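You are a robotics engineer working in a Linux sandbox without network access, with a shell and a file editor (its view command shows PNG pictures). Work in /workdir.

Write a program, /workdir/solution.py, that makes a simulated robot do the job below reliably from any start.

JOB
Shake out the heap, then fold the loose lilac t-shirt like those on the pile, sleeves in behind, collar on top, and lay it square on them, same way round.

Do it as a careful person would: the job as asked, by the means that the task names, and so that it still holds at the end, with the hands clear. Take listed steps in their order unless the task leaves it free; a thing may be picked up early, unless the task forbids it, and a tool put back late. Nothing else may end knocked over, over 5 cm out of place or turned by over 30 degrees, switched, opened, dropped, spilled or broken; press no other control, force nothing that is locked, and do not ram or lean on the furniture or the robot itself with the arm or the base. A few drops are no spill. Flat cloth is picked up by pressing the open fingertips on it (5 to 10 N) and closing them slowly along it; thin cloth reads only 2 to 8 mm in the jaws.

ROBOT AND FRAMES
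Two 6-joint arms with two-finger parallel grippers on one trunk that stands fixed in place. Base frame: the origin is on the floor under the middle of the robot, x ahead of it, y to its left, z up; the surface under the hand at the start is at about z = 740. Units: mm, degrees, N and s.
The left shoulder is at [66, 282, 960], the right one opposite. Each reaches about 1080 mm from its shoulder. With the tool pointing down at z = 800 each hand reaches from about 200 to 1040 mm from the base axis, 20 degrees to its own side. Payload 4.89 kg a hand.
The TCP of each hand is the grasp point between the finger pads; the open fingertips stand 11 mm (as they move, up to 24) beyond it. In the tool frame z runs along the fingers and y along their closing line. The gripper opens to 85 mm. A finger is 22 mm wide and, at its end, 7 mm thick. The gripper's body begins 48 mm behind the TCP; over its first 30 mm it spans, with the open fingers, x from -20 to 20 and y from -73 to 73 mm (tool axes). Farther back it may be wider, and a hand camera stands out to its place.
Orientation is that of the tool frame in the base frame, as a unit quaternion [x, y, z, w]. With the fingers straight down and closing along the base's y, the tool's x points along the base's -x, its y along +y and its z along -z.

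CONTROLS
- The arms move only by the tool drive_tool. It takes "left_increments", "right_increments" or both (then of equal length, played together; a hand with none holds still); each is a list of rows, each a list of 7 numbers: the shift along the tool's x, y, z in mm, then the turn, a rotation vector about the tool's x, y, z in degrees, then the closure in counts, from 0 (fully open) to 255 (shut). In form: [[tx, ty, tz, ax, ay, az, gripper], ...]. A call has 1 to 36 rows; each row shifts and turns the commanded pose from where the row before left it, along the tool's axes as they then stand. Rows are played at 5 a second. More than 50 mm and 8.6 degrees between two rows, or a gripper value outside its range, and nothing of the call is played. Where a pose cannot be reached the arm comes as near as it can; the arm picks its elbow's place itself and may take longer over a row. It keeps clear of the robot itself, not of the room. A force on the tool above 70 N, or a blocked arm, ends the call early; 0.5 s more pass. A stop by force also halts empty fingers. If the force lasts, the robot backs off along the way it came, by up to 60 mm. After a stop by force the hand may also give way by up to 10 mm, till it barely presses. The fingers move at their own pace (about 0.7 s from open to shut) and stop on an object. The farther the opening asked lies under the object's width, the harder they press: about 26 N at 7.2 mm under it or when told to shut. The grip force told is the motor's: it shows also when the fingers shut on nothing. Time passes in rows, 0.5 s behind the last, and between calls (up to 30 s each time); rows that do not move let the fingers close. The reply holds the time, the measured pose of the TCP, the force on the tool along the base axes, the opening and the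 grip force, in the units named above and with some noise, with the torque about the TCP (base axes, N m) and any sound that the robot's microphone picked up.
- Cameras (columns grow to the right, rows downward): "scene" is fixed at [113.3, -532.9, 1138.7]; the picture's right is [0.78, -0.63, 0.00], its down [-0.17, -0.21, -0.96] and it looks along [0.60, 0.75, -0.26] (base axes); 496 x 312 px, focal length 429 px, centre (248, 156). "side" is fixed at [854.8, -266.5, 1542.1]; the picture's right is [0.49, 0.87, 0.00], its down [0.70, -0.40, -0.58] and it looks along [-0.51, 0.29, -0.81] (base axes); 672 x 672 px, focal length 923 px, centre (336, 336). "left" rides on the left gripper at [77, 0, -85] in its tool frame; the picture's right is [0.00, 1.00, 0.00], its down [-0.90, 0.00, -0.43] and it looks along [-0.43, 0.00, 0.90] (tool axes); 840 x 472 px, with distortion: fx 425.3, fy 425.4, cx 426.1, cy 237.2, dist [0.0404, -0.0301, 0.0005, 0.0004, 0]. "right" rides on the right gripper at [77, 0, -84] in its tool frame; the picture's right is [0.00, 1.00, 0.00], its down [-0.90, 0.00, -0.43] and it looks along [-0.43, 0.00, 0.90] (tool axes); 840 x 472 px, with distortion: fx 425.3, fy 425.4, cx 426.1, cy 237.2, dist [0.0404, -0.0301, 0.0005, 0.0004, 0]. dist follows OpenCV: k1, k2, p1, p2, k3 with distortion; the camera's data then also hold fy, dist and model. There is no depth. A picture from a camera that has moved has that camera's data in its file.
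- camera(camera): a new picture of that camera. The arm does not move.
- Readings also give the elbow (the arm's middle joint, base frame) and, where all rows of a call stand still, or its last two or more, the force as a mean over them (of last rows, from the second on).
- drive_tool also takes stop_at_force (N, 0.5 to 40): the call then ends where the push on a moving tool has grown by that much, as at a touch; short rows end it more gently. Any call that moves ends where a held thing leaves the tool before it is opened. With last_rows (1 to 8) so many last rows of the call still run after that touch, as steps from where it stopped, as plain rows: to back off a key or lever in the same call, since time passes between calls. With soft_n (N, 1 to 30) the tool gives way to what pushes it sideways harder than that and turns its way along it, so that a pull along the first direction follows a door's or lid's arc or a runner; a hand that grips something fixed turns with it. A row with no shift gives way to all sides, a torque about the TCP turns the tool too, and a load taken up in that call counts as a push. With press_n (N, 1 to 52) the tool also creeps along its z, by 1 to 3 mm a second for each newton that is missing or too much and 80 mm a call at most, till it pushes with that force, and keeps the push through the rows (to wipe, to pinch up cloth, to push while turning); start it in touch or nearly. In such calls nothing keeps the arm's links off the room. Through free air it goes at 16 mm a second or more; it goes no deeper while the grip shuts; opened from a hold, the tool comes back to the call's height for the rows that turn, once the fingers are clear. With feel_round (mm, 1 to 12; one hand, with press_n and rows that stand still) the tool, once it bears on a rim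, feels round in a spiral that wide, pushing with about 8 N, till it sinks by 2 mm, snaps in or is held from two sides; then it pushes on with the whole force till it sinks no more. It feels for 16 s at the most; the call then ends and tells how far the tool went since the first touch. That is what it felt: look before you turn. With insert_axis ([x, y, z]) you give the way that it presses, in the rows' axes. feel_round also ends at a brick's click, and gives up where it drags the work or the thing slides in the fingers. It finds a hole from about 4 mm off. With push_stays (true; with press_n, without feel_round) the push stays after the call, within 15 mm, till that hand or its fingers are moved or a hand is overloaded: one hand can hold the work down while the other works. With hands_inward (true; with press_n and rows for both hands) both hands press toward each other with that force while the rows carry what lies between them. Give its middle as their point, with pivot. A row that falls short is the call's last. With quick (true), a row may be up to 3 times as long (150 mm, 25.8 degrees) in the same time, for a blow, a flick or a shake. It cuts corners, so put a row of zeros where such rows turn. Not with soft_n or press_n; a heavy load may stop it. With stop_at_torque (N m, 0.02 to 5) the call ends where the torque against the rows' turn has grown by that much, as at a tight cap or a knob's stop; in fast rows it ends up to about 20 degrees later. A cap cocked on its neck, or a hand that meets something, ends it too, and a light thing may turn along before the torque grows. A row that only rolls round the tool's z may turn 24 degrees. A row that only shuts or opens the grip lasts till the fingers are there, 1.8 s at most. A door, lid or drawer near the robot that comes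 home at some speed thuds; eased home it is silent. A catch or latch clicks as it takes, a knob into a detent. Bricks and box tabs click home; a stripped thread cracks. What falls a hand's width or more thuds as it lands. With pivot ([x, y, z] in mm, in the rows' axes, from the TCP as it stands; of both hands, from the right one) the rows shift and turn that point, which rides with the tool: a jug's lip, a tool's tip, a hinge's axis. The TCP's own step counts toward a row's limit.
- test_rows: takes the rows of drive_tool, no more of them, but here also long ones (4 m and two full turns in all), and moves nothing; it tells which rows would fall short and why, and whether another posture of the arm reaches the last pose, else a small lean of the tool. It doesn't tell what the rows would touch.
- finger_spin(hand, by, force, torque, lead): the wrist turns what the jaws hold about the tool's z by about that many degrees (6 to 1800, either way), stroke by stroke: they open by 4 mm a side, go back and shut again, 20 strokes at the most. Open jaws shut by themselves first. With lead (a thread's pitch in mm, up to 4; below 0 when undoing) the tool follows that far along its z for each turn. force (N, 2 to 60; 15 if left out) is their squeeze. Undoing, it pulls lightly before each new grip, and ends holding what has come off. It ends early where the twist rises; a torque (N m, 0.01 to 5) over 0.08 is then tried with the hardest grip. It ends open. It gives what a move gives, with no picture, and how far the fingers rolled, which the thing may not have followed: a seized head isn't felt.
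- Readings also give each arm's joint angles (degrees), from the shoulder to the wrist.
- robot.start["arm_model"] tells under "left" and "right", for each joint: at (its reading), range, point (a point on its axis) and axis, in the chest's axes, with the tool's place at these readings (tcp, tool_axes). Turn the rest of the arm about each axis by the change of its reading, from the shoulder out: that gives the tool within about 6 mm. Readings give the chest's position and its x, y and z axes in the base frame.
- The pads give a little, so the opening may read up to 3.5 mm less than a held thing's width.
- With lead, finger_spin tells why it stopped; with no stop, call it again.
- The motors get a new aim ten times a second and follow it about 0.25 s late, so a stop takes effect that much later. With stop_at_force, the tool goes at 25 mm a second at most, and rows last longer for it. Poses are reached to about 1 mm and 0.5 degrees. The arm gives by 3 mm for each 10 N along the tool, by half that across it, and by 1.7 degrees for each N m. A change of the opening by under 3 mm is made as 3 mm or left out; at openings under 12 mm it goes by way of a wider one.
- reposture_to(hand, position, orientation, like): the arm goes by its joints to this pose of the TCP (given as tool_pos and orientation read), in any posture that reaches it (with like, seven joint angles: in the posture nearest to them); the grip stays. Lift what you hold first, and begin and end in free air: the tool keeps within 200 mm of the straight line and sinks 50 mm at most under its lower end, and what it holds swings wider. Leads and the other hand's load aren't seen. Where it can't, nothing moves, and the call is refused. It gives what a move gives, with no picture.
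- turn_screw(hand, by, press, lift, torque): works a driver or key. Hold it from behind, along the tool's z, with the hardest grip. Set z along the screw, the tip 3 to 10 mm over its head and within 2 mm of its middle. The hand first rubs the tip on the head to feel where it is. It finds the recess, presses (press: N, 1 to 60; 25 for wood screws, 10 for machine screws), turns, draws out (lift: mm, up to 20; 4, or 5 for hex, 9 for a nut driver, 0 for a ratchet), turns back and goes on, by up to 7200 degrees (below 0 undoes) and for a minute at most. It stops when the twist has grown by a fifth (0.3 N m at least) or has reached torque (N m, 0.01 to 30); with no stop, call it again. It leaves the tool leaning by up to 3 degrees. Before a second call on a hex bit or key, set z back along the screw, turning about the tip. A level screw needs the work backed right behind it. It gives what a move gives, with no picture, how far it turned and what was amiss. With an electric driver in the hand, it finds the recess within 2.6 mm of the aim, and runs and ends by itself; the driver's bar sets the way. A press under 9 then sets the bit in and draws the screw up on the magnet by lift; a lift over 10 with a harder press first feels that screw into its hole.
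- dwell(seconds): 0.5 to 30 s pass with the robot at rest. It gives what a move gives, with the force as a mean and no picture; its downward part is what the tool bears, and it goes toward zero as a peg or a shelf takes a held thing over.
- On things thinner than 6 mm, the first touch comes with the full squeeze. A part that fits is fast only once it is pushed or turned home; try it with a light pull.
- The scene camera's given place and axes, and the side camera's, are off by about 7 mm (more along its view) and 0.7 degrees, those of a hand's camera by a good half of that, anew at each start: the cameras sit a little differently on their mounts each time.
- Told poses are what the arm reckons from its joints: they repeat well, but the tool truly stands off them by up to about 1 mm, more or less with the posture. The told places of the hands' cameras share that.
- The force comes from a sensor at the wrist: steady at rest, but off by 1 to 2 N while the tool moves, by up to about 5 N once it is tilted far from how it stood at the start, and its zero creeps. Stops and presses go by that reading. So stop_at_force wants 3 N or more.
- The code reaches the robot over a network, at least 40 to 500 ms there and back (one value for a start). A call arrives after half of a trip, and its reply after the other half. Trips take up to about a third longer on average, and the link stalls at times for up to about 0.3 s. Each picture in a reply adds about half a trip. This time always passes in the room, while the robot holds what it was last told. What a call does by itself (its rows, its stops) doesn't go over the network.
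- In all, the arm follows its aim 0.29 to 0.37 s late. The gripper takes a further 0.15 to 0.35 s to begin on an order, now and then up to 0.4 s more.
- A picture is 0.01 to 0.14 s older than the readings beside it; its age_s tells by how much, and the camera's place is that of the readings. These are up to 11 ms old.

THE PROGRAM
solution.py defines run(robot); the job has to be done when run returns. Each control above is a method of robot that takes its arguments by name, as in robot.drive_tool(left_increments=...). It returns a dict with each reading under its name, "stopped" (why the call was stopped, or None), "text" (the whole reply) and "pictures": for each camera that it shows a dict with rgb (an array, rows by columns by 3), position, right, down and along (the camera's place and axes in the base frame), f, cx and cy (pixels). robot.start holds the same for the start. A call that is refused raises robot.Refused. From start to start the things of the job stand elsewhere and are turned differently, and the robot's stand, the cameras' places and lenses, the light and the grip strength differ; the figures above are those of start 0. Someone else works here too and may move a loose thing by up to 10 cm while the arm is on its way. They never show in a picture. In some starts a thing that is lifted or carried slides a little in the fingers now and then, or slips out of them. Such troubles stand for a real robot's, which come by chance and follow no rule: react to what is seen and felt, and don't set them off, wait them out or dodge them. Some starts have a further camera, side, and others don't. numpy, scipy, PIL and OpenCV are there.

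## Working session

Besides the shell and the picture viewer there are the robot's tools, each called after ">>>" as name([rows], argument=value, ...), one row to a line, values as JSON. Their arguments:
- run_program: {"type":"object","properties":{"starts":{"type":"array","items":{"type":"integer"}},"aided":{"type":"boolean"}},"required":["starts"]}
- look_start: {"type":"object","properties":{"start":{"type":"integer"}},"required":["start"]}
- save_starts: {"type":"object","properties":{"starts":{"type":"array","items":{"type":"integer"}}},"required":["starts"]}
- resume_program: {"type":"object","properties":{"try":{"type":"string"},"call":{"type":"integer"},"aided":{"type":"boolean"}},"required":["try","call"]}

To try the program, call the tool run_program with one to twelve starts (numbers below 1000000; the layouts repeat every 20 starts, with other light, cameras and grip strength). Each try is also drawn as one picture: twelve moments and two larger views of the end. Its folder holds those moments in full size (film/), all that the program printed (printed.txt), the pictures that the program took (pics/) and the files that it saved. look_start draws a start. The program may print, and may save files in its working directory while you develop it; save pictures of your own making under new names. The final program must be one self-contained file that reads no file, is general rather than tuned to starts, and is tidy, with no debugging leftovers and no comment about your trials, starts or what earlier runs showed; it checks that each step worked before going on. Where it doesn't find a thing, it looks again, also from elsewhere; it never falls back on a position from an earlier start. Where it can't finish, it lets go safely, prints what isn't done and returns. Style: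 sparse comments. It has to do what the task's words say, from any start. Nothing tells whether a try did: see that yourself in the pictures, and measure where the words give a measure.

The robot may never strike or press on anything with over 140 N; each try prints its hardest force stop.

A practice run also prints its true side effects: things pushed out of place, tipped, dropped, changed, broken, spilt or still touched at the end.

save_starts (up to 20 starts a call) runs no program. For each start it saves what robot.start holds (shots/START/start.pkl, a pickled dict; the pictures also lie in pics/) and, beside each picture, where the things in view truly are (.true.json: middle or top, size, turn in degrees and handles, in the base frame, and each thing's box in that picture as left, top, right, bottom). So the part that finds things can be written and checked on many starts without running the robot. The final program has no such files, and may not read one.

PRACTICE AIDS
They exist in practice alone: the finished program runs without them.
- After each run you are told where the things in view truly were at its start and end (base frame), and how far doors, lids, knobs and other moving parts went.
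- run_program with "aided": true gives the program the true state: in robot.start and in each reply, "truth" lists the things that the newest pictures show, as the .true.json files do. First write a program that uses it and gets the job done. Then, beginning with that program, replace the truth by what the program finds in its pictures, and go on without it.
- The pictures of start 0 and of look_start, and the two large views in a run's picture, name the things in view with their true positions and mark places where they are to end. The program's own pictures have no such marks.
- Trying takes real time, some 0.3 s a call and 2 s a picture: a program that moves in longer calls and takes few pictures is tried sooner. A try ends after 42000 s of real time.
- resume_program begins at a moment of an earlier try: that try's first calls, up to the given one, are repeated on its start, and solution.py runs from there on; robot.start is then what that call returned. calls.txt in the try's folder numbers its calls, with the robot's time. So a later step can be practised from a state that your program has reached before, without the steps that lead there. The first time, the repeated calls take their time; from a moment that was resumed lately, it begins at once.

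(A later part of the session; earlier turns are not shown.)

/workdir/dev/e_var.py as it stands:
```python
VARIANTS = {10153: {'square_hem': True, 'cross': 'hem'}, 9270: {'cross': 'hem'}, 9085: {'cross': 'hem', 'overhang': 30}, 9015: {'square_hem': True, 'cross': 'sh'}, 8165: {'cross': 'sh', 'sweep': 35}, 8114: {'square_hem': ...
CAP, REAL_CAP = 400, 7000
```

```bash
        if np.abs(np.percentile(outs["left"] + outs["right"], [10, 90]) - self.pile.width - 5).max() > 30:
            raise Setback("the strip is not as wide as the pile")
        return frame

    def shoulders(self, frame, sense):
        """For each hand, the place on the shoulder seam by its corner of the end that sense points to; and that end."""
        local = frame.local(GRID[self.shirt]) * [sense, 1]
        end = np.percentile(local[:, 0], 99.9)
        ahead, low, high = extents(local)
        part = (ahead > end - 110) & (ahead < end - 55)
        seams = {}
        for h, out in zip(HANDS, (np.median(high[part]) - 23, np.median(low[part]) + 23)):
            seams[h] = np.array([sense * np.percentile(local[np.abs(local[:, 1] - out) < 10, 0], 99.5), out])
        return seams, sense * end

    def fold_across(self, frame):
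        """Lifts the shoulders and lays them on the hem, so that the front comes on top."""
        seams, collar = self.shoulders(frame, -1)
        local = frame.local(GRID[self.shirt])
        hem = np.median(extents(local[np.abs(local[:, 1]) < 120][:, ::-1])[2])
        self.pinch({h: (frame.point(ahead + 14, left), frame.angle - 90 * SIDE[h]) for h, (ahead, left) in seams.items()},
                   48, thickness=7)
        held = {h: frame.local(self.arms.pos(h)) for h in HANDS}
        tab = np.mean([ahead for ahead, _ in held.values()]) - collar
        size = self.pile.length + self.longer
        top = size - tab

        def hands(ahead, height):
            """The hands turned over: the one that holds nearer to the collar now leads."""
            return {h: at(frame.point(ahead + collar + tab - a, left), height) for h, (a, left) in held.items()}

        start = collar + tab
        self.move(hands(start + 10, 70), hands(start + 40, 220), hands(start + 50, top + 50), step=50)
        local = frame.local(GRID[self.loose_cloth(self.look("left", 6))])
        drawn = np.median(extents(local[np.abs(local[:, 1]) < 100][:, ::-1])[2])
        end = drawn + 2 * size + 22 - (hem - collar) - tab
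        self.note("across", hem - collar, tab, drawn, end)
        self.move(hands(end - top, top + 12), hands(end - 60, 85), hands(end, 26), step=50)
        self.let_go(opening=40, sweep=self.flip_sweep and {h: self.flip_sweep * frame.axes[0] for h in HANDS})
        return Frame(frame.point(end - top), frame.angle)

    # Laying it on the pile

    def take_packet(self, frame, seams):
        """Pinches through all layers at the collar end; returns for each hand how far it holds from the fold, and its side."""
        for deeper in (0, 22):
            if self.grip_kind == "end":
                spots = {h: (frame.point(ahead - self.grip_inset - deeper, left), frame.angle - 90 * SIDE[h])
                         for h, (ahead, left) in seams.items()}
            else:
                spots = {h: (frame.point(ahead - self.grip_inset - deeper, left + 8 * SIDE[h]), frame.angle)
                         for h, (ahead, left) in seams.items()}
            self.pinch(spots, self.grip_opening, thickness=12, force=9, check=not deeper)
            held = {h: frame.local(self.arms.pos(h)) for h in HANDS}

            def hands(back, height):
                return {h: dict(pos=at(frame.point(ahead - back, left), height), yaw=self.arms.yaw[h]) for h, (ahead, left) in held.items()}

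            self.move(hands(10, 50), hands(95, 130), step=45)
            holds, stayed = {}, False
            for h, (ahead, left) in held.items():
                view = self.look(h, 22)
                local = frame.local(GRID[grown(view.lilac, -2) & ~footprint(self.pile, 30)])
                local = local[(np.abs(local[:, 1] - left + 8 * SIDE[h]) < 16) & (np.abs(local[:, 0] - 150) < 260), 0]
                if len(local) < 100:
                    raise Setback("the folded shirt is not in view")
                holds[h] = ahead - local.min() + 2, left
                stayed |= ((local > ahead - 50) & (local < ahead - 20)).sum() > 100
                self.note("lifted", h, ahead, left, local.min(), local.max(), ((local > ahead - 50) & (local < ahead - 20)).sum())
            self.note("scene")
            if not stayed:
                return holds
            self.move(hands(40, 70), hands(0, 22), step=45)
            self.let_go(opening=self.grip_opening)
            self.move(hands(0, 110))
        raise Setback("the hem did not come up with the shoulders")

    def onto_pile(self, frame):
        points = self.survey(18)
        frame = centre_line(points, frame, 50, 290)
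        seams, collar = self.shoulders(frame, 1)
        local = frame.local(points)
        fold = np.median(extents(local[np.abs(local[:, 1]) < 120][:, ::-1])[1])
        size, edges = collar - fold, extents(local)
        self.note("packet", size, fold, seams, edges[2][::8].round(), edges[1][::8].round(),
                  neckline(self.view, Frame(frame.point(collar), frame.angle + 180)))
        if abs(size - self.pile.length - 10) > 35:
            raise Setback("the folded shirt is not as long as the pile")
        holds = self.take_packet(frame, seams)
        hang = np.mean([ahead for ahead, _ in holds.values()])
        high = PILE_HEIGHT + hang

        def hands(base, ahead, height):
            return {h: dict(pos=at(base.point(ahead + a - hang, left), height),
                            yaw=base.angle - 90 * SIDE[h] * (self.grip_kind == "end")) for h, (a, left) in holds.items()}

        def places():
            """Where the fold is to lie, and where it is first laid so that the right hand can reach."""
            goal = Frame(self.pile.frame.point((self.pile.length - size) / 2), self.pile.frame.angle)
            diagonal, first = unit(goal.point(hang, 200) - goal.origin), goal
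            while best_tilt("right", hands(first, hang, PILE_HEIGHT + 18)["right"]["pos"])[0] > 38:
                first = Frame(first.origin - 4 * diagonal, goal.angle)
            return goal, first

        self.move(hands(frame, fold + hang * 0.4, hang * 0.8), hands(frame, fold + hang * 0.3, high + 50),
                  {**hands(places()[1], -22, high + 50), "rows": 15}, step=50)
        shift = shift_between(self.look("left", 30), footprint(self.pile, 0), self.pile.frame.point(self.pile.length - 25, self.pile.width / 2))
        self.note("hanging", holds, shift, norm(places()[0].origin - places()[1].origin))
        if norm(shift) > 22:
            self.pile = self.pile._replace(frame=Frame(self.pile.frame.origin + shift, self.pile.frame.angle))
        goal, first = places()
        self.move({**hands(first, -22, high + 8), "rows": 5}, hands(first, hang / 2 - 15, high - hang / 2 + 10),
                  hands(first, hang - 35, PILE_HEIGHT + 45), hands(first, hang, PILE_HEIGHT + 18), step=40)
        if norm(goal.origin - first.origin) > 8:
            self.let_go(["right"], self.grip_opening)
            self.move({"right": self.arms.pos("right") + [-50, -60, 90], "step": 60},
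                      {"left": hands(goal, hang, PILE_HEIGHT + 18)["left"]}, step=20)
        self.let_go([h for h in HANDS if self.arms.holds(h)], self.grip_opening)
        self.note("scene")
        if self.final_sweep:
            self.inspect()
            for _, left in holds.values():
                self.move({"left": dict(pos=at(goal.point(hang - 40, left * 0.9), 150), yaw=goal.angle - 90, opening=12)},
                          {"left": at(goal.point(hang - 40, left * 0.9), PILE_HEIGHT + self.final_sweep), "step": 48},
                          {"left": at(goal.point(size + 10, left * 0.9), PILE_HEIGHT + self.final_sweep - 8), "step": 25},
                          {"left": at(goal.point(size + 10, left * 0.9), 150)})

    def inspect(self):
        middle = self.pile.frame.point(self.pile.length / 2)
        self.overlook(middle[0] - 60, middle[1], -200, 400)
        self.view = self.look("left", 55)
        self.note("inspect")

    def attempt(self):
        self.onto_pile(self.fold_across(self.fold_sides(*self.open_out())))
        self.inspect()

    def put_down(self):
        """Lowers whatever is still held onto the free part of the table and opens both hands."""
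        arms = self.arms
        held = [h for h in HANDS if arms.holds(h)]
        arms.lean, self.laid = {h: -90 for h in HANDS}, None
        if held:
            x, self.middle = self.table.near + 330, min(-80, self.pile_edge() - 300)
            spread = min(norm(arms.pos("left") - arms.pos("right")) / 2, 150) * (len(held) - 1)
            free = {h: dict(pos=at((self.table.near + 130, 560 * SIDE[h]), 400), yaw=0) for h in HANDS if h not in held}
            arms.go({**{h: arms.pos(h) + [0, 0, 70] for h in HANDS}, "stiff": True},
                    {**free, **{h: at((x + 100, self.middle + SIDE[h] * spread), 560) for h in held}},
                    {h: at((x - 140, self.middle + SIDE[h] * spread), 70) for h in held}, step=70)
        arms.still(HANDS, [AJAR])


def run(robot):
    job = Job(robot)
    if not job.find_places():
        print("Not done: the pile or the table was not found.")
        return
    for _ in range(8):
        try:
            job.attempt()
            return
        except Moved:
            job.note("moved")
            job.may_shift = np.inf
        except Setback as setback:
            job.note("setback", setback)
            job.put_down()
    print("Not done")
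E
python3 - <<'E'
s=open('/workdir/dev/b_vision.py').read()
s=s.replace("        self.white = white\n","        self.pic, self.white = pic, white\n")
s=s.replace("def hem_between",'''def into_cloth(mask, place):
    """The way from a place at the cloth's edge toward the bulk of it nearby."""
    near = GRID[mask & (norm(GRID - place) < 70)]
    return unit(near.mean(0) - place) if len(near) else np.zeros(2)


def hem_between''')
open('/workdir/dev/b_vision.py','w').write(s)
s=open('/workdir/dev/d_debug.py').read()
s=s.replace("'(%s %s %d %.1f)' % (x.kind, x.tip.round(), x.angle, x.score)","'(%d %d %d)' % (*x.tip, x.angle)")
s=s.replace("""    if words[0] in ('hem hold',) and SCENE:
        self.robot.camera(camera='scene')
""","")
s=s.replace("""' '.join('%s %s gap %.1f F %s' % (h[0], _fmt(a.pos(h).round()), a.now[h + '_finger_gap'], _fmt(a.force(h))) for h in HANDS)""","""' '.join('%s %s gap %.1f grip %.0f F %s' % (h[0], _fmt(a.pos(h).round()), a.now[h + '_finger_gap'], a.now[h + '_grasp_force'], _fmt(a.force(h))) for h in HANDS if a.opening[h] < 85 or a.pos(h)[2] < 900)""")
s=s.replace("if words[0] == 'hanging' and SCENE:","if words[0] in ('hanging', 'scene') and SCENE:")
s=s.replace("""t['lies_open'], t.get('top_z'))
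""","""t['lies_open'], t.get('top_z'))
                if words[0] == 'inspect':
                    s += ' corners %s centre %s' % (t['corners'], t['centre'])
""")
open('/workdir/dev/d_debug.py','w').write(s)
E
cat g1.py; cat go.py; sed -n 1,238p mock.py
```

```text
import sys, os, time
sys.path.insert(0,'/workdir/dev')
import mock, numpy as np
from go import load
seed=int(sys.argv[1]); up=int(sys.argv[2])
out=f'/tmp/mock/'+os.environ.get('O','a'); t=time.time()
near=mock.NEAR[seed%20]
pc,pa=mock.pile_of(seed%20); y=min(-60,pc[1]-200-352); print('pile',pc,np.degrees(pa),y)
r=mock.Robot(seed,out,flat=((near+50,y),0,up)); os.chdir(out)
m=load('/workdir/dev/sol.py')
init=m.Job.__init__
def ini(self,robot):
    init(self,robot); self.let_go_at=[np.array([0,0.])]
m.Job.__init__=ini
for a in sys.argv[3:]:
    k,v=a.split('='); setattr(m.Job,k,eval(v))
nt=m.Job.note; tops=[]
def note(self,*w):
    if w[0] in ('survey','inspect'): tops.append(r.top(None)[:,90:] if w[0]=='survey' else r.top(None)[:,:570])
    if w[0] not in ('pressed','pinched','taut','corners','survey'): nt(self,*w)
    if w[0]==os.environ.get('F'): r.fine=2
    if w[0]=='setback': raise m.Quit()
m.Job.note=note
m.run(r)
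if os.environ.get('F'): r.sheet('/workdir/dev/m_%s.png'%os.environ['O'])
import cv2; cv2.imwrite('tops.png',np.hstack([cv2.resize(t,None,fx=.55,fy=.55,interpolation=cv2.INTER_AREA) for t in tops[1:]])[...,::-1]); r.top('end.png'); print('END',seed,'sim',round(r.t),'awake',round(r.awake),'real',round(time.time()-t),'warnings',len(r.warn))
import sys, importlib.util, time, os
sys.path.insert(0,'/workdir/dev')
import mock, numpy as np
def load(f):
    sp=importlib.util.spec_from_file_location('sol',f); m=importlib.util.module_from_spec(sp); sp.loader.exec_module(m); return m
if __name__=='__main__':
    f=os.path.abspath(sys.argv[1])
    for seed in map(int,sys.argv[2:]):
        out=f'/tmp/mock/{seed}'; t=time.time(); r=mock.Robot(seed,out); os.chdir(out)
        load(f).run(r); r.top('end.png'); print('END',seed,'sim',round(r.t),'awake',round(r.awake),'real',round(time.time()-t),'warnings',len(r.warn))
"""Local stand-in for the robot (development only)."""
import numpy as np, cv2, pickle, json, glob, os, time, copy
from scipy.spatial.transform import Rotation as Rot
from cloth import Cloth, raster, POLY
from lib import project, rays
HANDS=('left','right'); SIDE={'left':1,'right':-1}
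NEAR={k:245 for k in range(20)}; NEAR.update({k:295 for k in (2,7,12,15,17,18,19)}); NEAR[16]=395
EDGE={k:(-420 if k in (2,7,12,15,16,18,19) else -470) for k in range(20)}
def ext(gap): return np.interp(gap,[0,25,39,52,64,85],[24.5,24.5,23,21,18.4,11.5])
def arm(h,p,R):
    """joint points and what is wrong"""
    b=np.array([60,420*SIDE[h],960.]); z=R[:,2]; w=p-242*z; d=w-b; r=np.hypot(*d[:2])
    if r<140: return None,'too near'
    a=np.arctan2(d[1],d[0])+SIDE[h]*np.arcsin(127/r); u=np.array([np.cos(a),np.sin(a),0]); n=np.array([-u[1],u[0],0])
    e=np.cross(z,n); s=np.linalg.norm(e)
    if s<0.2: return None,'wrist singular'
    e/=s; w2=w-100*e; w1=w2+SIDE[h]*127*n; x,y=(w1-b)@u,w1[2]-960; D=np.hypot(x,y)
    if D>816: return None,'joint 3 at its end by %.0f'%(D-816)
    if D<120: return None,'joint 3 folded'
    t=np.arctan2(y,x)+np.arccos((425**2+D*D-392**2)/(2*425*D)); el=b+425*(np.cos(t)*u+[0,0,np.sin(t)])
    q6=np.degrees(np.arctan2(np.cross(-e,R[:,0])@z,-e@R[:,0]))
    P=dict(b=b,el=el,w1=w1,w2=w2,w=w,p=p,cam=p+R@[77,0,-85],n=n,R=R,q=np.array([np.degrees(a),90-np.degrees(t),np.degrees(np.arccos((D*D-425**2-392**2)/(2*425*392))),q6]))
    if abs(q6)>171: return P,'joint 6 at its end'
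    if np.hypot(*d[:2])<268 and w[2]<1150: return P,"the arm would meet the robot's body"
    return P,None
def balls(h,P):
    out=[]; off=-SIDE[h]*137*P['n']
    for a,b,r in ((P['b']+off,P['el']+off,55),(P['el'],P['w1'],45),(P['w1'],P['w2'],45),(P['w2'],P['w'],45),(P['w'],P['p']-P['R'][:,2]*85,41),(P['p']-P['R'][:,2]*60+P['R'][:,1]*42,P['p']-P['R'][:,2]*60-P['R'][:,1]*42,21),(P['p']-P['R'][:,2]*30,P['p'],14),(P['cam'],P['cam'],27)):
        for t in np.linspace(0,1,1+int(np.linalg.norm(b-a)/25)): out.append([*(a+(b-a)*t),r])
    return np.array(out)
def pile_of(k):
    for f in glob.glob(f'/workdir/shots/{k}/pics/*.true.json'):
        for t in json.load(open(f))['things']:
            if t['name'].startswith('folded') and t['centre'][2]>760: return np.array(t['centre'][:2]),np.radians(t['yaw']+90)
def heap(c,seed,W):
    f=f'/workdir/dev/heaps/{seed}.npy'
    if os.path.exists(f): return np.load(f)
    os.makedirs('/workdir/dev/heaps',exist_ok=True)
    r=np.random.RandomState(seed); W=np.array([-900,2000,-2000,5000,5000,1,0.]); c.x=np.ascontiguousarray(c.uv-[0,340,0]+[1000,0,742])
    for k in range(2):
        pins=np.array([r.randint(c.n)]); p=c.x[pins].copy(); top=np.array([[1000,0,1560.]])
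        for i in range(300): c.advance(W,pins,p+(top-p)*min(1,i/220))
        ph=r.rand()*6
        for i in range(420): c.advance(W,pins,top+[40*np.sin(i/30+ph)*min(1,i/50),40*np.cos(i/41+ph)*min(1,i/50),-i*1.75])
        for i in range(150): c.advance(W,np.zeros(0,int),np.zeros((0,3)))
    x=c.x-[*c.x[:,:2].mean(0),0]; np.save(f,x); return x
class Refused(Exception): pass
class Robot:
    Refused=Refused
    def __init__(s,seed,out=None,flat=None,slip=0.0,**kw):
        k=seed%20; s.k=k; s.out=out; s.rng=np.random.RandomState(seed); s.slip=slip
        if out: os.makedirs(out,exist_ok=True); [os.remove(f) for f in glob.glob(out+'/*.jpg')]
        st=pickle.load(open(f'/workdir/shots/{k}/start.pkl','rb')); s.st=st
        s.pc,s.pa=pile_of(k); s.near,s.edge=NEAR[k],EDGE[k]
        s.W=np.array([s.near,s.near+748,s.edge,*s.pc,np.cos(s.pa),np.sin(s.pa)],float)
        s.c=c=Cloth(**kw)
        if flat is None:
            x=heap(c,seed%200,s.W); c.x=np.ascontiguousarray(x+[s.near+270,-20,0])
        else:
            hem,ang,up=flat; a=np.radians(ang); u=np.array([np.cos(a),np.sin(a),0]); v=np.array([u[1],-u[0],0])*(1 if up else -1)
            c.x=np.ascontiguousarray(np.r_[hem,742]+c.uv[:,1:2]*u+c.uv[:,:1]*v); c.x[c.x[:,1]<s.edge+8,2]=763
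        c.v[:]=0
        T=c.T.reshape(-1,3)//3; e1,e2=c.uv[T[:,1]]-c.uv[T[:,0]],c.uv[T[:,2]]-c.uv[T[:,0]]; assert (np.cross(e1,e2)[:,2]>0).all()
        s.cmd={h:(np.array(st[h+'_tool_pos'],float),Rot.from_quat(st[h+'_orientation'])) for h in HANDS}
        s.f1={h:np.r_[s.cmd[h][0],s.cmd[h][1].as_matrix().ravel()] for h in HANDS}; s.f2=copy.deepcopy(s.f1); s.f3=copy.deepcopy(s.f1)
        s.gap={h:85. for h in HANDS}; s.want=dict(s.gap); s.pin={h:None for h in HANDS}; s.F={h:np.zeros(3) for h in HANDS}
        s.t=0; s.awake=0; s.calm=0; s.n=0; s.warn=[]; s.said=set()
        s.err={h:(s.rng.randn(3)*2.2,Rot.from_rotvec(s.rng.randn(3)*np.radians(0.22))) for h in HANDS}
        s.cast={h:np.exp(s.rng.randn(3)*0.03) for h in HANDS}; s.ray={}
        s.tex=cv2.imread('/workdir/dev/piletex.png')[...,::-1].astype(np.float32)
        s.run(1.0); s.t=0
        s.start=s.reply(None); s.start['arm_model']=st['arm_model']; s.start['pictures']={}
    def pose(s,h):
        f=s.f3[h]; U,_,V=np.linalg.svd(f[3:].reshape(3,3)); return f[:3],U@V
    def ground(s,p):
        d=p[:2]-s.pc; a,b=d@[np.cos(s.pa),np.sin(s.pa)],d@[-np.sin(s.pa),np.cos(s.pa)]
        if abs(a)<183 and abs(b)<143: return 779
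        if p[0]<160: return 800
        return 0 if p[0]<s.near else 760 if p[1]<s.edge else 740
    def note(s,m):
        key=(s.n,m[:18])
        if key not in s.said: s.said.add(key); s.warn.append(m); print('   !! call',s.n,m)
    def run(s,T,aim=None):
        dt=0.005; c=s.c
        for i in range(int(round(T/dt))):
            pins=[];goal=[];cnt={}
            for h in HANDS:
                a=aim[h][0]+(aim[h][1]-aim[h][0])*(i+1)*dt/T if aim and h in aim else np.r_[s.cmd[h][0],s.cmd[h][1].as_matrix().ravel()] if i==0 or aim is None and 0 else s.hold[h]
                if i==0:
                    s.hold=getattr(s,'hold',{}); s.hold[h]=a
                k=dt/0.06; s.f1[h]+=(a-s.f1[h])*k; s.f2[h]+=(s.f1[h]-s.f2[h])*k; s.f3[h]+=(s.f2[h]-s.f3[h])*k
                g0=s.gap[h]; s.gap[h]=g=g0+np.clip(s.want[h]-g0,-120*dt,120*dt)
                p=s.f3[h][:3]; R=s.f3[h][3:].reshape(3,3)
                if g<g0 and s.pin[h] is None and g0>12 and p[2]<930 and not getattr(s,'tried'+h,0):
                    setattr(s,'tried'+h,1)
                    tip=p+R[:,2]*ext(g0); L=(c.x-tip)@R; ax=R[:,1]; side=np.cross(ax,[0,0,1]); side/=np.linalg.norm(side); L[:,0]=(c.x-tip)@side
                    m=(np.abs(L[:,0])<13)&(np.abs(L[:,1])<g0/2+6)&(c.x[:,2]-tip[2]>-14)&(c.x[:,2]-tip[2]<35)
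                    if m.any():
                        L=(c.x[m]-p)@R; L2=L.copy(); L2[:,1]*=3/(g0/2+6); L2[:,2]-=np.maximum(0,min(g0/2,np.abs(L[:,1]).max())-np.abs(L[:,1]))*0.8
                        L2[:,2]+=24.5-ext(g0); s.pin[h]=[np.nonzero(m)[0],L,L2,g0]
                if g>=g0: setattr(s,'tried'+h,0)
                if s.pin[h] is not None:
                    if g>g0 and g>10: s.pin[h]=None
                    elif s.slip and p[2]>900 and s.rng.rand()<s.slip*dt: s.pin[h]=None; print('   (slip)',h); s.slipped=h
                    else:
                        idx,L,L2,gs=s.pin[h]; t=1-g/gs; pins.append(idx); goal.append(p+(L+(L2-L)*t)@R.T); cnt[h]=len(idx)
            s.t+=dt
            if pins: s.calm=0
            if s.calm<60:
                s.awake+=dt
                f=c.advance(s.W,np.concatenate(pins) if pins else np.zeros(0,int),np.concatenate(goal) if pins else np.zeros((0,3))); o=0
                for h in cnt: s.F[h]+=(f[o:o+cnt[h]].sum(0)-s.F[h])*0.05; o+=cnt[h]
                if not pins: s.calm+=1 if np.percentile(np.abs(c.v),99.5)<25 else 0.1
            for h in HANDS:
                if h not in cnt: s.F[h]*=0.9
    def truth(s):
        x=s.c.x[s.c.key].round()
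        return [dict(name='lilac t-shirt',own_corners=x[:4].tolist(),neck=x[4].tolist(),lies_open=0,top_z=s.c.x[:,2].max()),dict(name='folded lilac t-shirt',centre=[*s.pc,769],yaw=np.degrees(s.pa)-90)]
    def reply(s,stop,press=None):
        r=dict(stopped=stop,text=stop or '',clock=round(s.t,1),pictures={},truth=s.truth()); r['chest position']=[0,0,960.]
        for h in HANDS:
            p,R=s.pose(h); r[h+'_tool_pos']=p.round(1).tolist(); r[h+'_orientation']=Rot.from_matrix(R).as_quat().round(3).tolist()
            r[h+'_finger_gap']=round(max(s.gap[h],3.2 if s.pin[h] is not None else 0),1)
            r[h+'_contact_force']=(s.F[h]+s.rng.randn(3)*0.35+R[:,2]*[3,0,0]*1+[0,5*SIDE[h]*-1*(1+R[2,2]),0]-(R[:,2]*press if press and p[2]<900 else 0)).round(1).tolist()
        return r
    def drive_tool(s,left_increments=None,right_increments=None,quick=False,press_n=None,**kw):
        s.n+=1; inc={h:np.array(v,float) for h,v in zip(HANDS,(left_increments,right_increments)) if v is not None}
        n={len(v) for v in inc.values()}; assert len(n)==1; n=n.pop(); k=3 if quick else 1
        for v in inc.values():
            if not 1<=n<=36 or np.linalg.norm(v[:,:3],axis=1).max()>50*k or np.linalg.norm(v[:,3:6],axis=1).max()>8.6*k or v[:,6].min()<0 or v[:,6].max()>255: s.note('REFUSED rows'); raise Refused('rows too long')
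        s.run(0.15); stop=None
        if press_n:
            for h in inc:
                p,r=s.cmd[h]; z=r.as_matrix()[:,2]; tip=p+z*ext(s.gap[h]); g=s.ground(tip)
                nearby=s.c.x[np.linalg.norm(s.c.x[:,:2]-tip[:2],axis=1)<25,2]; nearby=nearby[nearby<tip[2]+40]
                g+=2+(0.3*(nearby.max()-g) if len(nearby) else 0)+11*np.sqrt(max(0,1-z[2]**2))*0.5
                d=min(80,(g-tip[2])/z[2])
                if d>25: s.note('press travels %.0f'%d)
                s.cmd[h]=(p+z*d,r)
            s.run(0.3)
        for i in range(n):
            aim={};T=0.2;P={}
            for h in HANDS:
                p,r=s.cmd[h]
                if h in inc:
                    row=inc[h][i].copy(); row[2]+=(ext(s.want[h])-ext(85*(1-row[6]/255))) if press_n else 0; q,t=p+r.apply(row[:3]),r*Rot.from_rotvec(row[3:6],degrees=True); P[h],bad=arm(h,q,t.as_matrix())
                    if bad: s.note(f'{h} row {i+1} {bad} at {q.round()}'); stop=f'{h} hand out of reach, approached as far as the arm can: row {i+1} ({bad})'; q,t=p,r; P[h]=None
                    else:
                        P0=arm(h,p,r.as_matrix())[0]
                        if P0: T=max(T,np.abs(P[h]['q']-P0['q']).max()/150)
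                    aim[h]=(np.r_[p,r.as_matrix().ravel()],np.r_[q,t.as_matrix().ravel()]); s.cmd[h]=(q,t); s.want[h]=85*(1-row[6]/255)
                if P.get(h) is None: P[h]=arm(h,s.cmd[h][0],s.cmd[h][1].as_matrix())[0]
            if all(np.abs(v[i,:6]).max()<1e-6 for v in inc.values()): T=max(T,*[abs(s.want[h]-s.gap[h])/120+0.3*(s.want[h]!=s.gap[h]) for h in inc])
            if all(P.values()):
                A,B=balls('left',P['left']),balls('right',P['right'])
                d=(np.linalg.norm(A[:,None,:3]-B[None,:,:3],axis=2)-A[:,3:]-B[:,3]).min()
                if d<15: s.note('arms near each other %.0f'%d)
                for h,b in (('left',A),('right',B)):
                    low=min(q[2]-q[3]-s.ground(q) for q in b[b[:,2]<900]) if (b[:,2]<900).any() else 99
                    if low<3: s.note(f'{h} body hits the table {low:.0f}')
                    if (b[:,0]+b[:,3]).max()>s.near+745: s.note(f'{h} hits the wall')
                    p,r=s.cmd[h]; tip=p+r.apply([0,0,ext(s.want[h])])
                    if tip[2]<s.ground(tip)-4: s.note(f'{h} fingertip under the table {tip.round()}')
            s.slipped=None; s.run(round(T/0.005)*0.005,aim)
            if s.slipped: stop=f'stopped in row {i+1} ({s.slipped} hand): the held thing left the tool'
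            if getattr(s,'fine',0) and i%s.fine==0: s.close()
            if stop: break
        s.run(0.6); s.snap()
        return s.reply(stop,press_n)
    def dwell(s,seconds): s.n+=1; s.run(seconds); return s.reply(None)
    def close(s):
        if s.calm>=60: return
        c=(s.c.x.max(0)+s.c.x.min(0))/2; a=np.array([.55,.75,-.37]); a/=np.linalg.norm(a); r=np.cross(a,[0,0,1]); r/=np.linalg.norm(r)
        pic=dict(position=c-a*1500,along=a,right=r,down=np.cross(a,r),f=560.,cx=110.,cy=110.)
        im=s.render(pic,220,220,'close')
        for h in HANDS:
            p,R=s.pose(h); uv=project(pic,np.array([p+R[:,2]*20,p-R[:,2]*120])).astype(int); cv2.line(im,tuple(uv[0]),tuple(uv[1]),(0,0,0),2)
        cv2.putText(im,'%d t%.1f'%(s.n,s.t),(3,14),0,0.45,(255,255,0)); s.frames=getattr(s,'frames',[])+[im]
    def sheet(s,f,cols=8):
        fr=s.frames+[s.frames[0]*0]*(-len(s.frames)%cols); cv2.imwrite(f,np.vstack([np.hstack(fr[i:i+cols]) for i in range(0,len(fr),cols)])[...,::-1])
    def snap(s):
        if s.out and s.calm<60:
            pic=dict(position=np.array([-350,-350,2200.]),along=np.array([.6,0,-.8]),right=np.array([0,-1.,0]),down=np.array([-.8,0,-.6]),f=430.,cx=290.,cy=215.)
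            im=s.render(pic,420,330,'film')
            for h in HANDS:
                p,R=s.pose(h); uv=project(pic,np.array([p+R[:,2]*20,p-R[:,2]*120])).astype(int); cv2.line(im,tuple(uv[0]),tuple(uv[1]),(0,0,0),3)
            cv2.putText(im,'%d t%.0f'%(s.n,s.t),(3,14),0,0.5,(255,255,0)); cv2.imwrite(f'{s.out}/{s.n:03d}.jpg',im[...,::-1])
    def render(s,pic,w,h,key):
        if key not in s.ray:
            u,v=np.meshgrid(np.arange(w),np.arange(h)); q=dict(pic,right=np.array([1.,0,0]),down=np.array([0,1.,0]),along=np.array([0,0,1.]))
            s.ray[key]=rays(q,np.stack([u,v],-1).reshape(-1,2)).reshape(h,w,3).astype(np.float32)
        D=s.ray[key]@np.array([pic['right'],pic['down'],pic['along']],np.float32); o=pic['position']
        im=np.zeros((h,w,3),np.float32)+[25,35,38]; Z=np.full((h,w),1e5)
        def plane(ax,val,test,col):
            t=(val-o[ax])/(D[...,ax]+1e-7)
            P=o+D*t[...,None]; m=(t>0)&(t<Z); m&=test(P); Z[m]=t[m]; im[m]=col(P[m]) if callable(col) else col
        plane(2,740,lambda P:(P[...,0]>s.near)&(P[...,1]>s.edge),[172,184,174])
        plane(2,760,lambda P:(P[...,0]>s.near-50)&(P[...,1]<s.edge),[100,150,105])
        plane(0,s.near+750,lambda P:P[...,2]>0,[62,82,72]); plane(1,915,lambda P:P[...,2]>0,[62,82,72])
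        u=np.array([np.cos(s.pa),np.sin(s.pa)]); v=np.array([-u[1],u[0]])
        def tex(P,sh):
            d=P[...,:2]-s.pc-sh; i=np.clip(220-d@u,0,439).astype(int); j=np.clip(180-d@v,0,359).astype(int); return s.tex[i,j]
        for z,sh,k in ((746,[5,0],.5),(756,[5,0],.8),(768,[0,0],.6),(774,[0,0],1)): plane(2,z,lambda P:tex(np.nan_to_num(P),sh)[...,0]>0,lambda P:tex(P,sh)*k)
        c=s.c; T=c.T.reshape(-1,3)//3; N=np.zeros_like(c.x); fn=np.cross(c.x[T[:,1]]-c.x[T[:,0]],c.x[T[:,2]]-c.x[T[:,0]])
        for k in range(3): np.add.at(N,T[:,k],fn)
        N/=np.linalg.norm(N,axis=1,keepdims=True)+1e-9
        P=np.ascontiguousarray(np.c_[project(pic,c.x),(c.x-o)@pic['along']]); A=np.ascontiguousarray(np.c_[c.uv[:,:2],0.68+0.32*np.abs(N[:,2])]); O=np.zeros((h,w,4)); Z0=Z.copy()
        raster(P,A,c.T,len(T),Z,O,w,h); m=Z<Z0; U,V,sh,q=O[m].T; front=q<0
        dep=np.where(front,100,42); e=np.hypot(U/88,(V-695)/dep); band=(e<1)&(np.hypot(U/66,(V-695)/(dep-24))>1)|(front&(e<1)&(V>660))
        sh=sh*np.where(band,0.92,1+0.03*np.sin(U/12.9*2*np.pi))*np.where(np.abs(e-1)<0.025,0.9,1)*np.where((np.abs(V-20)<1.5)|((V>380)&(np.abs(((np.abs(U)-268)*118-(V-392)*84)/145+15)<1.5))|((V>425)&(np.abs(np.abs(U)-228+(V-430)*0.11)<2)),0.88,1)
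        im[m]=sh[:,None]*[160,152,192]
        Zc=np.minimum(Z,3000).astype(np.float32); ao=np.clip(Zc-cv2.GaussianBlur(Zc,(0,0),3),0,14)/14; im*=(1-0.45*ao)[...,None]
        return np.clip(cv2.GaussianBlur(im,(0,0),0.6),0,255).astype(np.uint8)
    def camera(s,camera):
        h=camera; s.n+=1; s.run(0.25)
        if h not in HANDS: return dict(pictures={h:None},truth=s.truth(),stopped=None)
        p,R=s.pose(h); pic={k:v for k,v in s.st['pictures'][h].items() if k!='rgb'}
        pic.update(position=p+R@[77,0,-85],right=R@[0,1,0],down=R@[-.902,0,-.431],along=R@[-.431,0,.902])
        dp,dr=s.err[h]; E=R@dr.as_matrix()@R.T; true=dict(pic,position=pic['position']+R@dp,**{k:E@pic[k] for k in ('right','down','along')})
        im=s.render(true,840,472,h).astype(np.float32); g=s.gap[h]/2; e=ext(s.gap[h])
        def box(pts):
            pts=pts[(pts-true['position'])@true['along']>15]; uv=project(true,pts); uv=uv[(np.abs(uv)<3000).all(1)]
            if len(uv)>2: cv2.fillConvexPoly(im,cv2.convexHull(uv.astype(np.int32)),(18,20,19))
        for k in (-1,1):
            box(np.array([p+R@[x,k*y,z] for x in(-11,11) for y in(g,g+7) for z in(e,e-40)])); box(np.array([p+R@[x,k*y,z] for x in(-12,12) for y,z in((g+2,e-38),(g+20,e-38),(40,-70),(60,-70))]))
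        o='left' if h=='right' else 'right'; P=arm(o,*s.pose(o))[0]
        for b in (balls(o,P) if P else []):
            d=(b[:3]-true['position'])@true['along']
            if d>b[3] and np.linalg.norm(b[:3]-true['position'])<1.7*d: cv2.circle(im,tuple(project(true,b[None,:3])[0].astype(int)),int(425*b[3]/d),(70,75,75),-1)
        pic['rgb']=np.clip(im*s.cast[h]+s.rng.randn(472,840,1)*2,0,255).astype(np.uint8)
        if s.out: cv2.imwrite(f'{s.out}/c{s.n:03d}_{h}.jpg',pic['rgb'][...,::-1])
        return dict(pictures={h:pic},truth=s.truth(),stopped=None,text='')
    def top(s,f,c=None):
        c=c if c is not None else [s.near+375,80]
        pic=dict(position=np.array([*c,740+5000.]),along=np.array([0,0,-1.]),right=np.array([0,-1.,0]),down=np.array([-1.,0,0]),f=2500.,cx=330.,cy=210.)
        D=s.render(dict(pic,position=np.array([*c,740+2500.]),f=1250.),660,420,'top')
        if f: cv2.imwrite(f,D[...,::-1])
        return D
```

```bash
cd /workdir; ls; ls dev runs; cat dev/mk.sh; wc -l dev/*.py
```

```text
dev
pics
runs
shots
solution.py
start0
dev:
a_motion.py
b_vision.py
b_vision_007.py
c1.py
c2.py
c_job.py
c_job_007.py
cloth.py
d_debug.py
dbg.py
e_var.py
f1.py
f2.py
f3.py
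f4.py
g1.py
go.py
h.py
heaps
jit.py
kin.py
lib.py
m.png
m_a.png
m_b.png
m_left.png
m_right.png
m_scene.png
m_side.png
mk.sh
mock.py
mock0.py
mont.py
o1.py
o2.py
old_motion.py
p1.py
p2.py
p3.py
p4.py
piletex.png
r1.py
sol.py
st.py
summ.py
t1.py
t2.py
t3.py
util.py
v1.py
v2.py
v3.py
v4.py
v5.py
x1.py

runs:
002_start0
003_start0
004_start1
004_start10
004_start12
004_start13
004_start16
004_start17
004_start18
004_start2
004_start3
004_start5
004_start7
004_start9
005_start0
005_start13
005_start15
005_start19
005_start4
005_start7
006_start0
007_start0
007_start1
007_start13
007_start16
007_start4
007_start7
008_start0
008_start1
008_start13
008_start16
008_start4
008_start7
009_start0
010_start13
#!/bin/sh
cd /workdir/dev; cat a_motion.py b_vision.py c_job.py d_debug.py > sol.py; [ -f e_var.py ] && cat e_var.py >> sol.py; true
   207 dev/a_motion.py
   215 dev/b_vision.py
   232 dev/b_vision_007.py
    22 dev/c1.py
    14 dev/c2.py
   585 dev/c_job.py
   531 dev/c_job_007.py
   171 dev/cloth.py
    79 dev/d_debug.py
    12 dev/dbg.py
     2 dev/e_var.py
    50 dev/f1.py
    24 dev/f2.py
    22 dev/f3.py
    18 dev/f4.py
    26 dev/g1.py
    10 dev/go.py
    22 dev/h.py
   127 dev/jit.py
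    36 dev/kin.py
   107 dev/lib.py
   238 dev/mock.py
    54 dev/mock0.py
    20 dev/mont.py
    22 dev/o1.py
    13 dev/o2.py
   154 dev/old_motion.py
    26 dev/p1.py
    10 dev/p2.py
   246 dev/p3.py
    52 dev/p4.py
     9 dev/r1.py
  1051 dev/sol.py
     4 dev/st.py
     8 dev/summ.py
    23 dev/t1.py
    25 dev/t2.py
    11 dev/t3.py
    21 dev/util.py
    12 dev/v1.py
     9 dev/v2.py
     8 dev/v3.py
     6 dev/v4.py
    10 dev/v5.py
    49 dev/x1.py
  4593 total
```

```bash
cd /workdir/dev; cat a_motion.py
```

```text
"""Shakes out a heaped t-shirt, folds it like those on the pile and lays it on them."""
from collections import namedtuple

import cv2
import numpy as np
from scipy.spatial.transform import Rotation as Rot

HANDS = ("left", "right")
SIDE = {"left": 1, "right": -1}
TABLE = 740.0
DOWN = Rot.from_quat([0, 1, 0, 0])
FINGERTIP = np.array([0, 0, 24.0])
SHUT, AJAR, WIDE = 0.0, 46.0, 85.0


class Setback(Exception):
    """A step did not work; the shirt has to be taken up afresh."""


def norm(v):
    return np.linalg.norm(v, axis=-1)


def unit(v):
    return np.asarray(v, float) / max(norm(v), 1e-9)


def heading(v):
    return np.degrees(np.arctan2(v[1], v[0]))


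def toward(angle):
    return np.array([np.cos(np.radians(angle)), np.sin(np.radians(angle))])


def left_of(v):
    return np.array([-v[1], v[0]])


def wrap(angle, period=360):
    return (angle + period / 2) % period - period / 2


def at(xy, height):
    return np.array([xy[0], xy[1], TABLE + height])


class Frame:
    """Flat coordinates (ahead, to the left) about an origin."""

    def __init__(self, origin, angle):
        self.origin, self.angle = np.array(origin, float), angle
        self.axes = np.array([toward(angle), toward(angle + 90)])

    def local(self, points):
        return (np.asarray(points)[..., :2] - self.origin) @ self.axes.T

    def point(self, ahead, left=0.0):
        return self.origin + np.array([ahead, left]) @ self.axes

    def pair(self, ahead, width, height):
        """Both hands side by side, their cameras facing each other."""
        return {h: dict(pos=at(self.point(ahead, SIDE[h] * width / 2), height), yaw=self.angle - 90 * SIDE[h])
                for h in HANDS}


def frame_between(left, right):
    return Frame((left[:2] + right[:2]) / 2, wrap(heading(left - right) - 90))


def arm_base(hand):
    return np.array([60.0, 420.0 * SIDE[hand]])


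def arm_plane(hand, p):
    """Heading of the arm's vertical plane, and the distance of p along it."""
    d = p[:2] - arm_base(hand)
    r = max(norm(d), 140)
    return heading(d) + SIDE[hand] * np.degrees(np.arcsin(127 / r)), np.sqrt(r * r - 127 ** 2)


TILTS = np.arange(-40.0, 96.0, 0.5)


def best_tilt(hand, p):
    """The least lean of the tool in the arm's plane that leaves the arm some reach to spare.

    Returns the lean and what is then left of the reach (below 0: out of reach)."""
    s, c = np.sin(np.radians(TILTS)), np.cos(np.radians(TILTS))
    out, up = arm_plane(hand, p)[1] - 266 * s, p[2] - 960 + 266 * c
    outer = 814 - np.hypot(out - 100 * c, up - 100 * s)
    inner = out - np.interp(up, [200, 400], [252, 130])
    cost = np.abs(TILTS) + 0.05 * np.maximum(40 - outer, 0) ** 2 + 0.2 * np.maximum(16 - inner, 0) ** 2
    cost += 4 * np.maximum(TILTS - np.interp(p[2] - TABLE, [0, 60, 300], [35, 55, 95]), 0)
    i = np.argmin(cost)
    return TILTS[i], min(outer[i], inner[i] + 10)


def posture(hand, p, yaw, least=-90):
    """Heading of the arm's plane, lean of the tool in it, and the yaw as far as the wrist allows it."""
    plane = arm_plane(hand, p)[0]
    return np.array([plane, max(best_tilt(hand, p)[0], least), plane + np.clip(wrap(yaw - plane), -160, 160)])


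def orientation(plane, lean, yaw):
    return Rot.from_rotvec(lean * np.append(toward(plane - 90), 0), degrees=True) * Rot.from_euler("z", yaw, degrees=True) * DOWN


def posture_of(hand, p, rot):
    plane, fingers = arm_plane(hand, p)[0], rot.apply([0, 0, 1])
    lean = np.degrees(np.arctan2(fingers[:2] @ toward(plane), -fingers[2]))
    upright = orientation(plane, lean, 0).inv() * rot
    return np.array([plane, lean, plane + wrap(-heading(upright.apply([1, 0, 0])) - plane)])


def within_reach(hand, p):
    """p, drawn toward the arm's base if it lies too far out."""
    p = np.array(p, float)
    while best_tilt(hand, p)[1] < 3 and arm_plane(hand, p)[1] > 500:
        p[:2] -= 4 * unit(p[:2] - arm_base(hand))
    return p


def arms_apart(left, right):
    """How far the two arms pass each other, seen from above, with the hands at these points."""
    t = np.linspace(0.3, 1, 15)[:, None]
    a, b = (arm_base(h) + t * (p[:2] - arm_base(h)) for h, p in zip(HANDS, (left, right)))
    return norm(a[:, None] - b).min()


def row_between(start, end):
    (p, r, _), (q, s, opening) = start, end
    turn = r.inv() * s
    shift = r.inv().apply(q - p) + FINGERTIP - turn.apply(FINGERTIP)
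    return [*map(float, shift), *map(float, turn.as_rotvec(degrees=True)), round(255 * (1 - opening / WIDE))]


class Arms:
    """Moves the fingertips of both hands through waypoints given in the base frame."""

    def __init__(self, robot):
        self.robot = robot
        self.now = robot.start
        self.opening = {h: WIDE for h in HANDS}
        self.lean = {h: -90 for h in HANDS}
        self.yaw = {h: heading(self.rot(h).apply([0, 1, 0])) - 90 for h in HANDS}

    def rot(self, hand):
        return Rot.from_quat(self.now[hand + "_orientation"])

    def pos(self, hand):
        return self.now[hand + "_tool_pos"] + self.rot(hand).apply(FINGERTIP)

    def force(self, hand):
        return np.array(self.now[hand + "_contact_force"], float)

    def holds(self, hand):
        return self.opening[hand] == SHUT and self.now[hand + "_finger_gap"] > 0.7

    def drive(self, rows, **options):
        """Plays the rows; returns why they were cut short, if they were."""
        for h, r in rows.items():
            self.opening[h] = WIDE * (1 - r[-1][6] / 255)
        try:
            self.now = self.robot.drive_tool(**{h + "_increments": r for h, r in rows.items()}, **options)
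        except self.robot.Refused as refusal:
            self.now = self.robot.dwell(seconds=0.5)
            return str(refusal)
        return self.now["stopped"]

    def still(self, hands, openings, **options):
        rows = [[0, 0, 0, 0, 0, 0, round(255 * (1 - o / WIDE))] for o in openings]
        return self.drive({h: rows for h in hands}, **options)

    def go(self, *legs, step=90.0):
        """Each leg maps a hand to a position or to a dict with pos, yaw and opening.

        A leg may give its own step (mm per row) or a least number of rows, or keep the tool's lean (stiff).
        Returns the legs that were left undone."""
        hands = [h for h in HANDS if any(h in leg for leg in legs)]
        poses = {h: [(self.pos(h), self.rot(h), self.opening[h])] for h in hands}
        leg_of_row = []
        for k, leg in enumerate(legs):
            ends = {}
            for h in hands:
                p, rot, opening = poses[h][-1]
                want = leg.get(h, p) if isinstance(leg.get(h), dict) else {"pos": leg.get(h, p)}
                self.yaw[h] = want.get("yaw", self.yaw[h])
                q, start = within_reach(h, want["pos"]) if h in leg else p, posture_of(h, p, rot)
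                end = posture(h, q, self.yaw[h], self.lean[h]) if h in leg and not leg.get("stiff") else start
                ends[h] = p, q, start, end, want.get("opening", opening)
            n = int(np.ceil(max(max(leg.get("rows", 1), norm(q - p) / leg.get("step", step), norm((end - start)[1:]) / 18)
                                for p, q, start, end, _ in ends.values()) - 1e-3))
            for h, (p, q, start, end, opening) in ends.items():
                poses[h] += [(p + t * (q - p), orientation(*(start + t * (end - start))), opening)
                             for t in np.arange(1, n + 1) / n]
            leg_of_row += [k] * n
        rows = {h: [row_between(a, b) for a, b in zip(poses[h], poses[h][1:])] for h in hands}
        for i in range(0, len(rows[hands[0]]), 36):
            part = {h: rows[h][i:i + 36] for h in hands}
            quick = any(norm(r[:3]) > 49.9 or norm(r[3:6]) > 8.5 for h in hands for r in part[h])
            if self.drive(part, quick=quick):
                off = sum(norm([pose[0] - self.pos(h) for pose in poses[h][i:i + 36]]) for h in hands)
                return legs[leg_of_row[min(i + off.argmin(), len(leg_of_row) - 1)]:]
        return ()
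```

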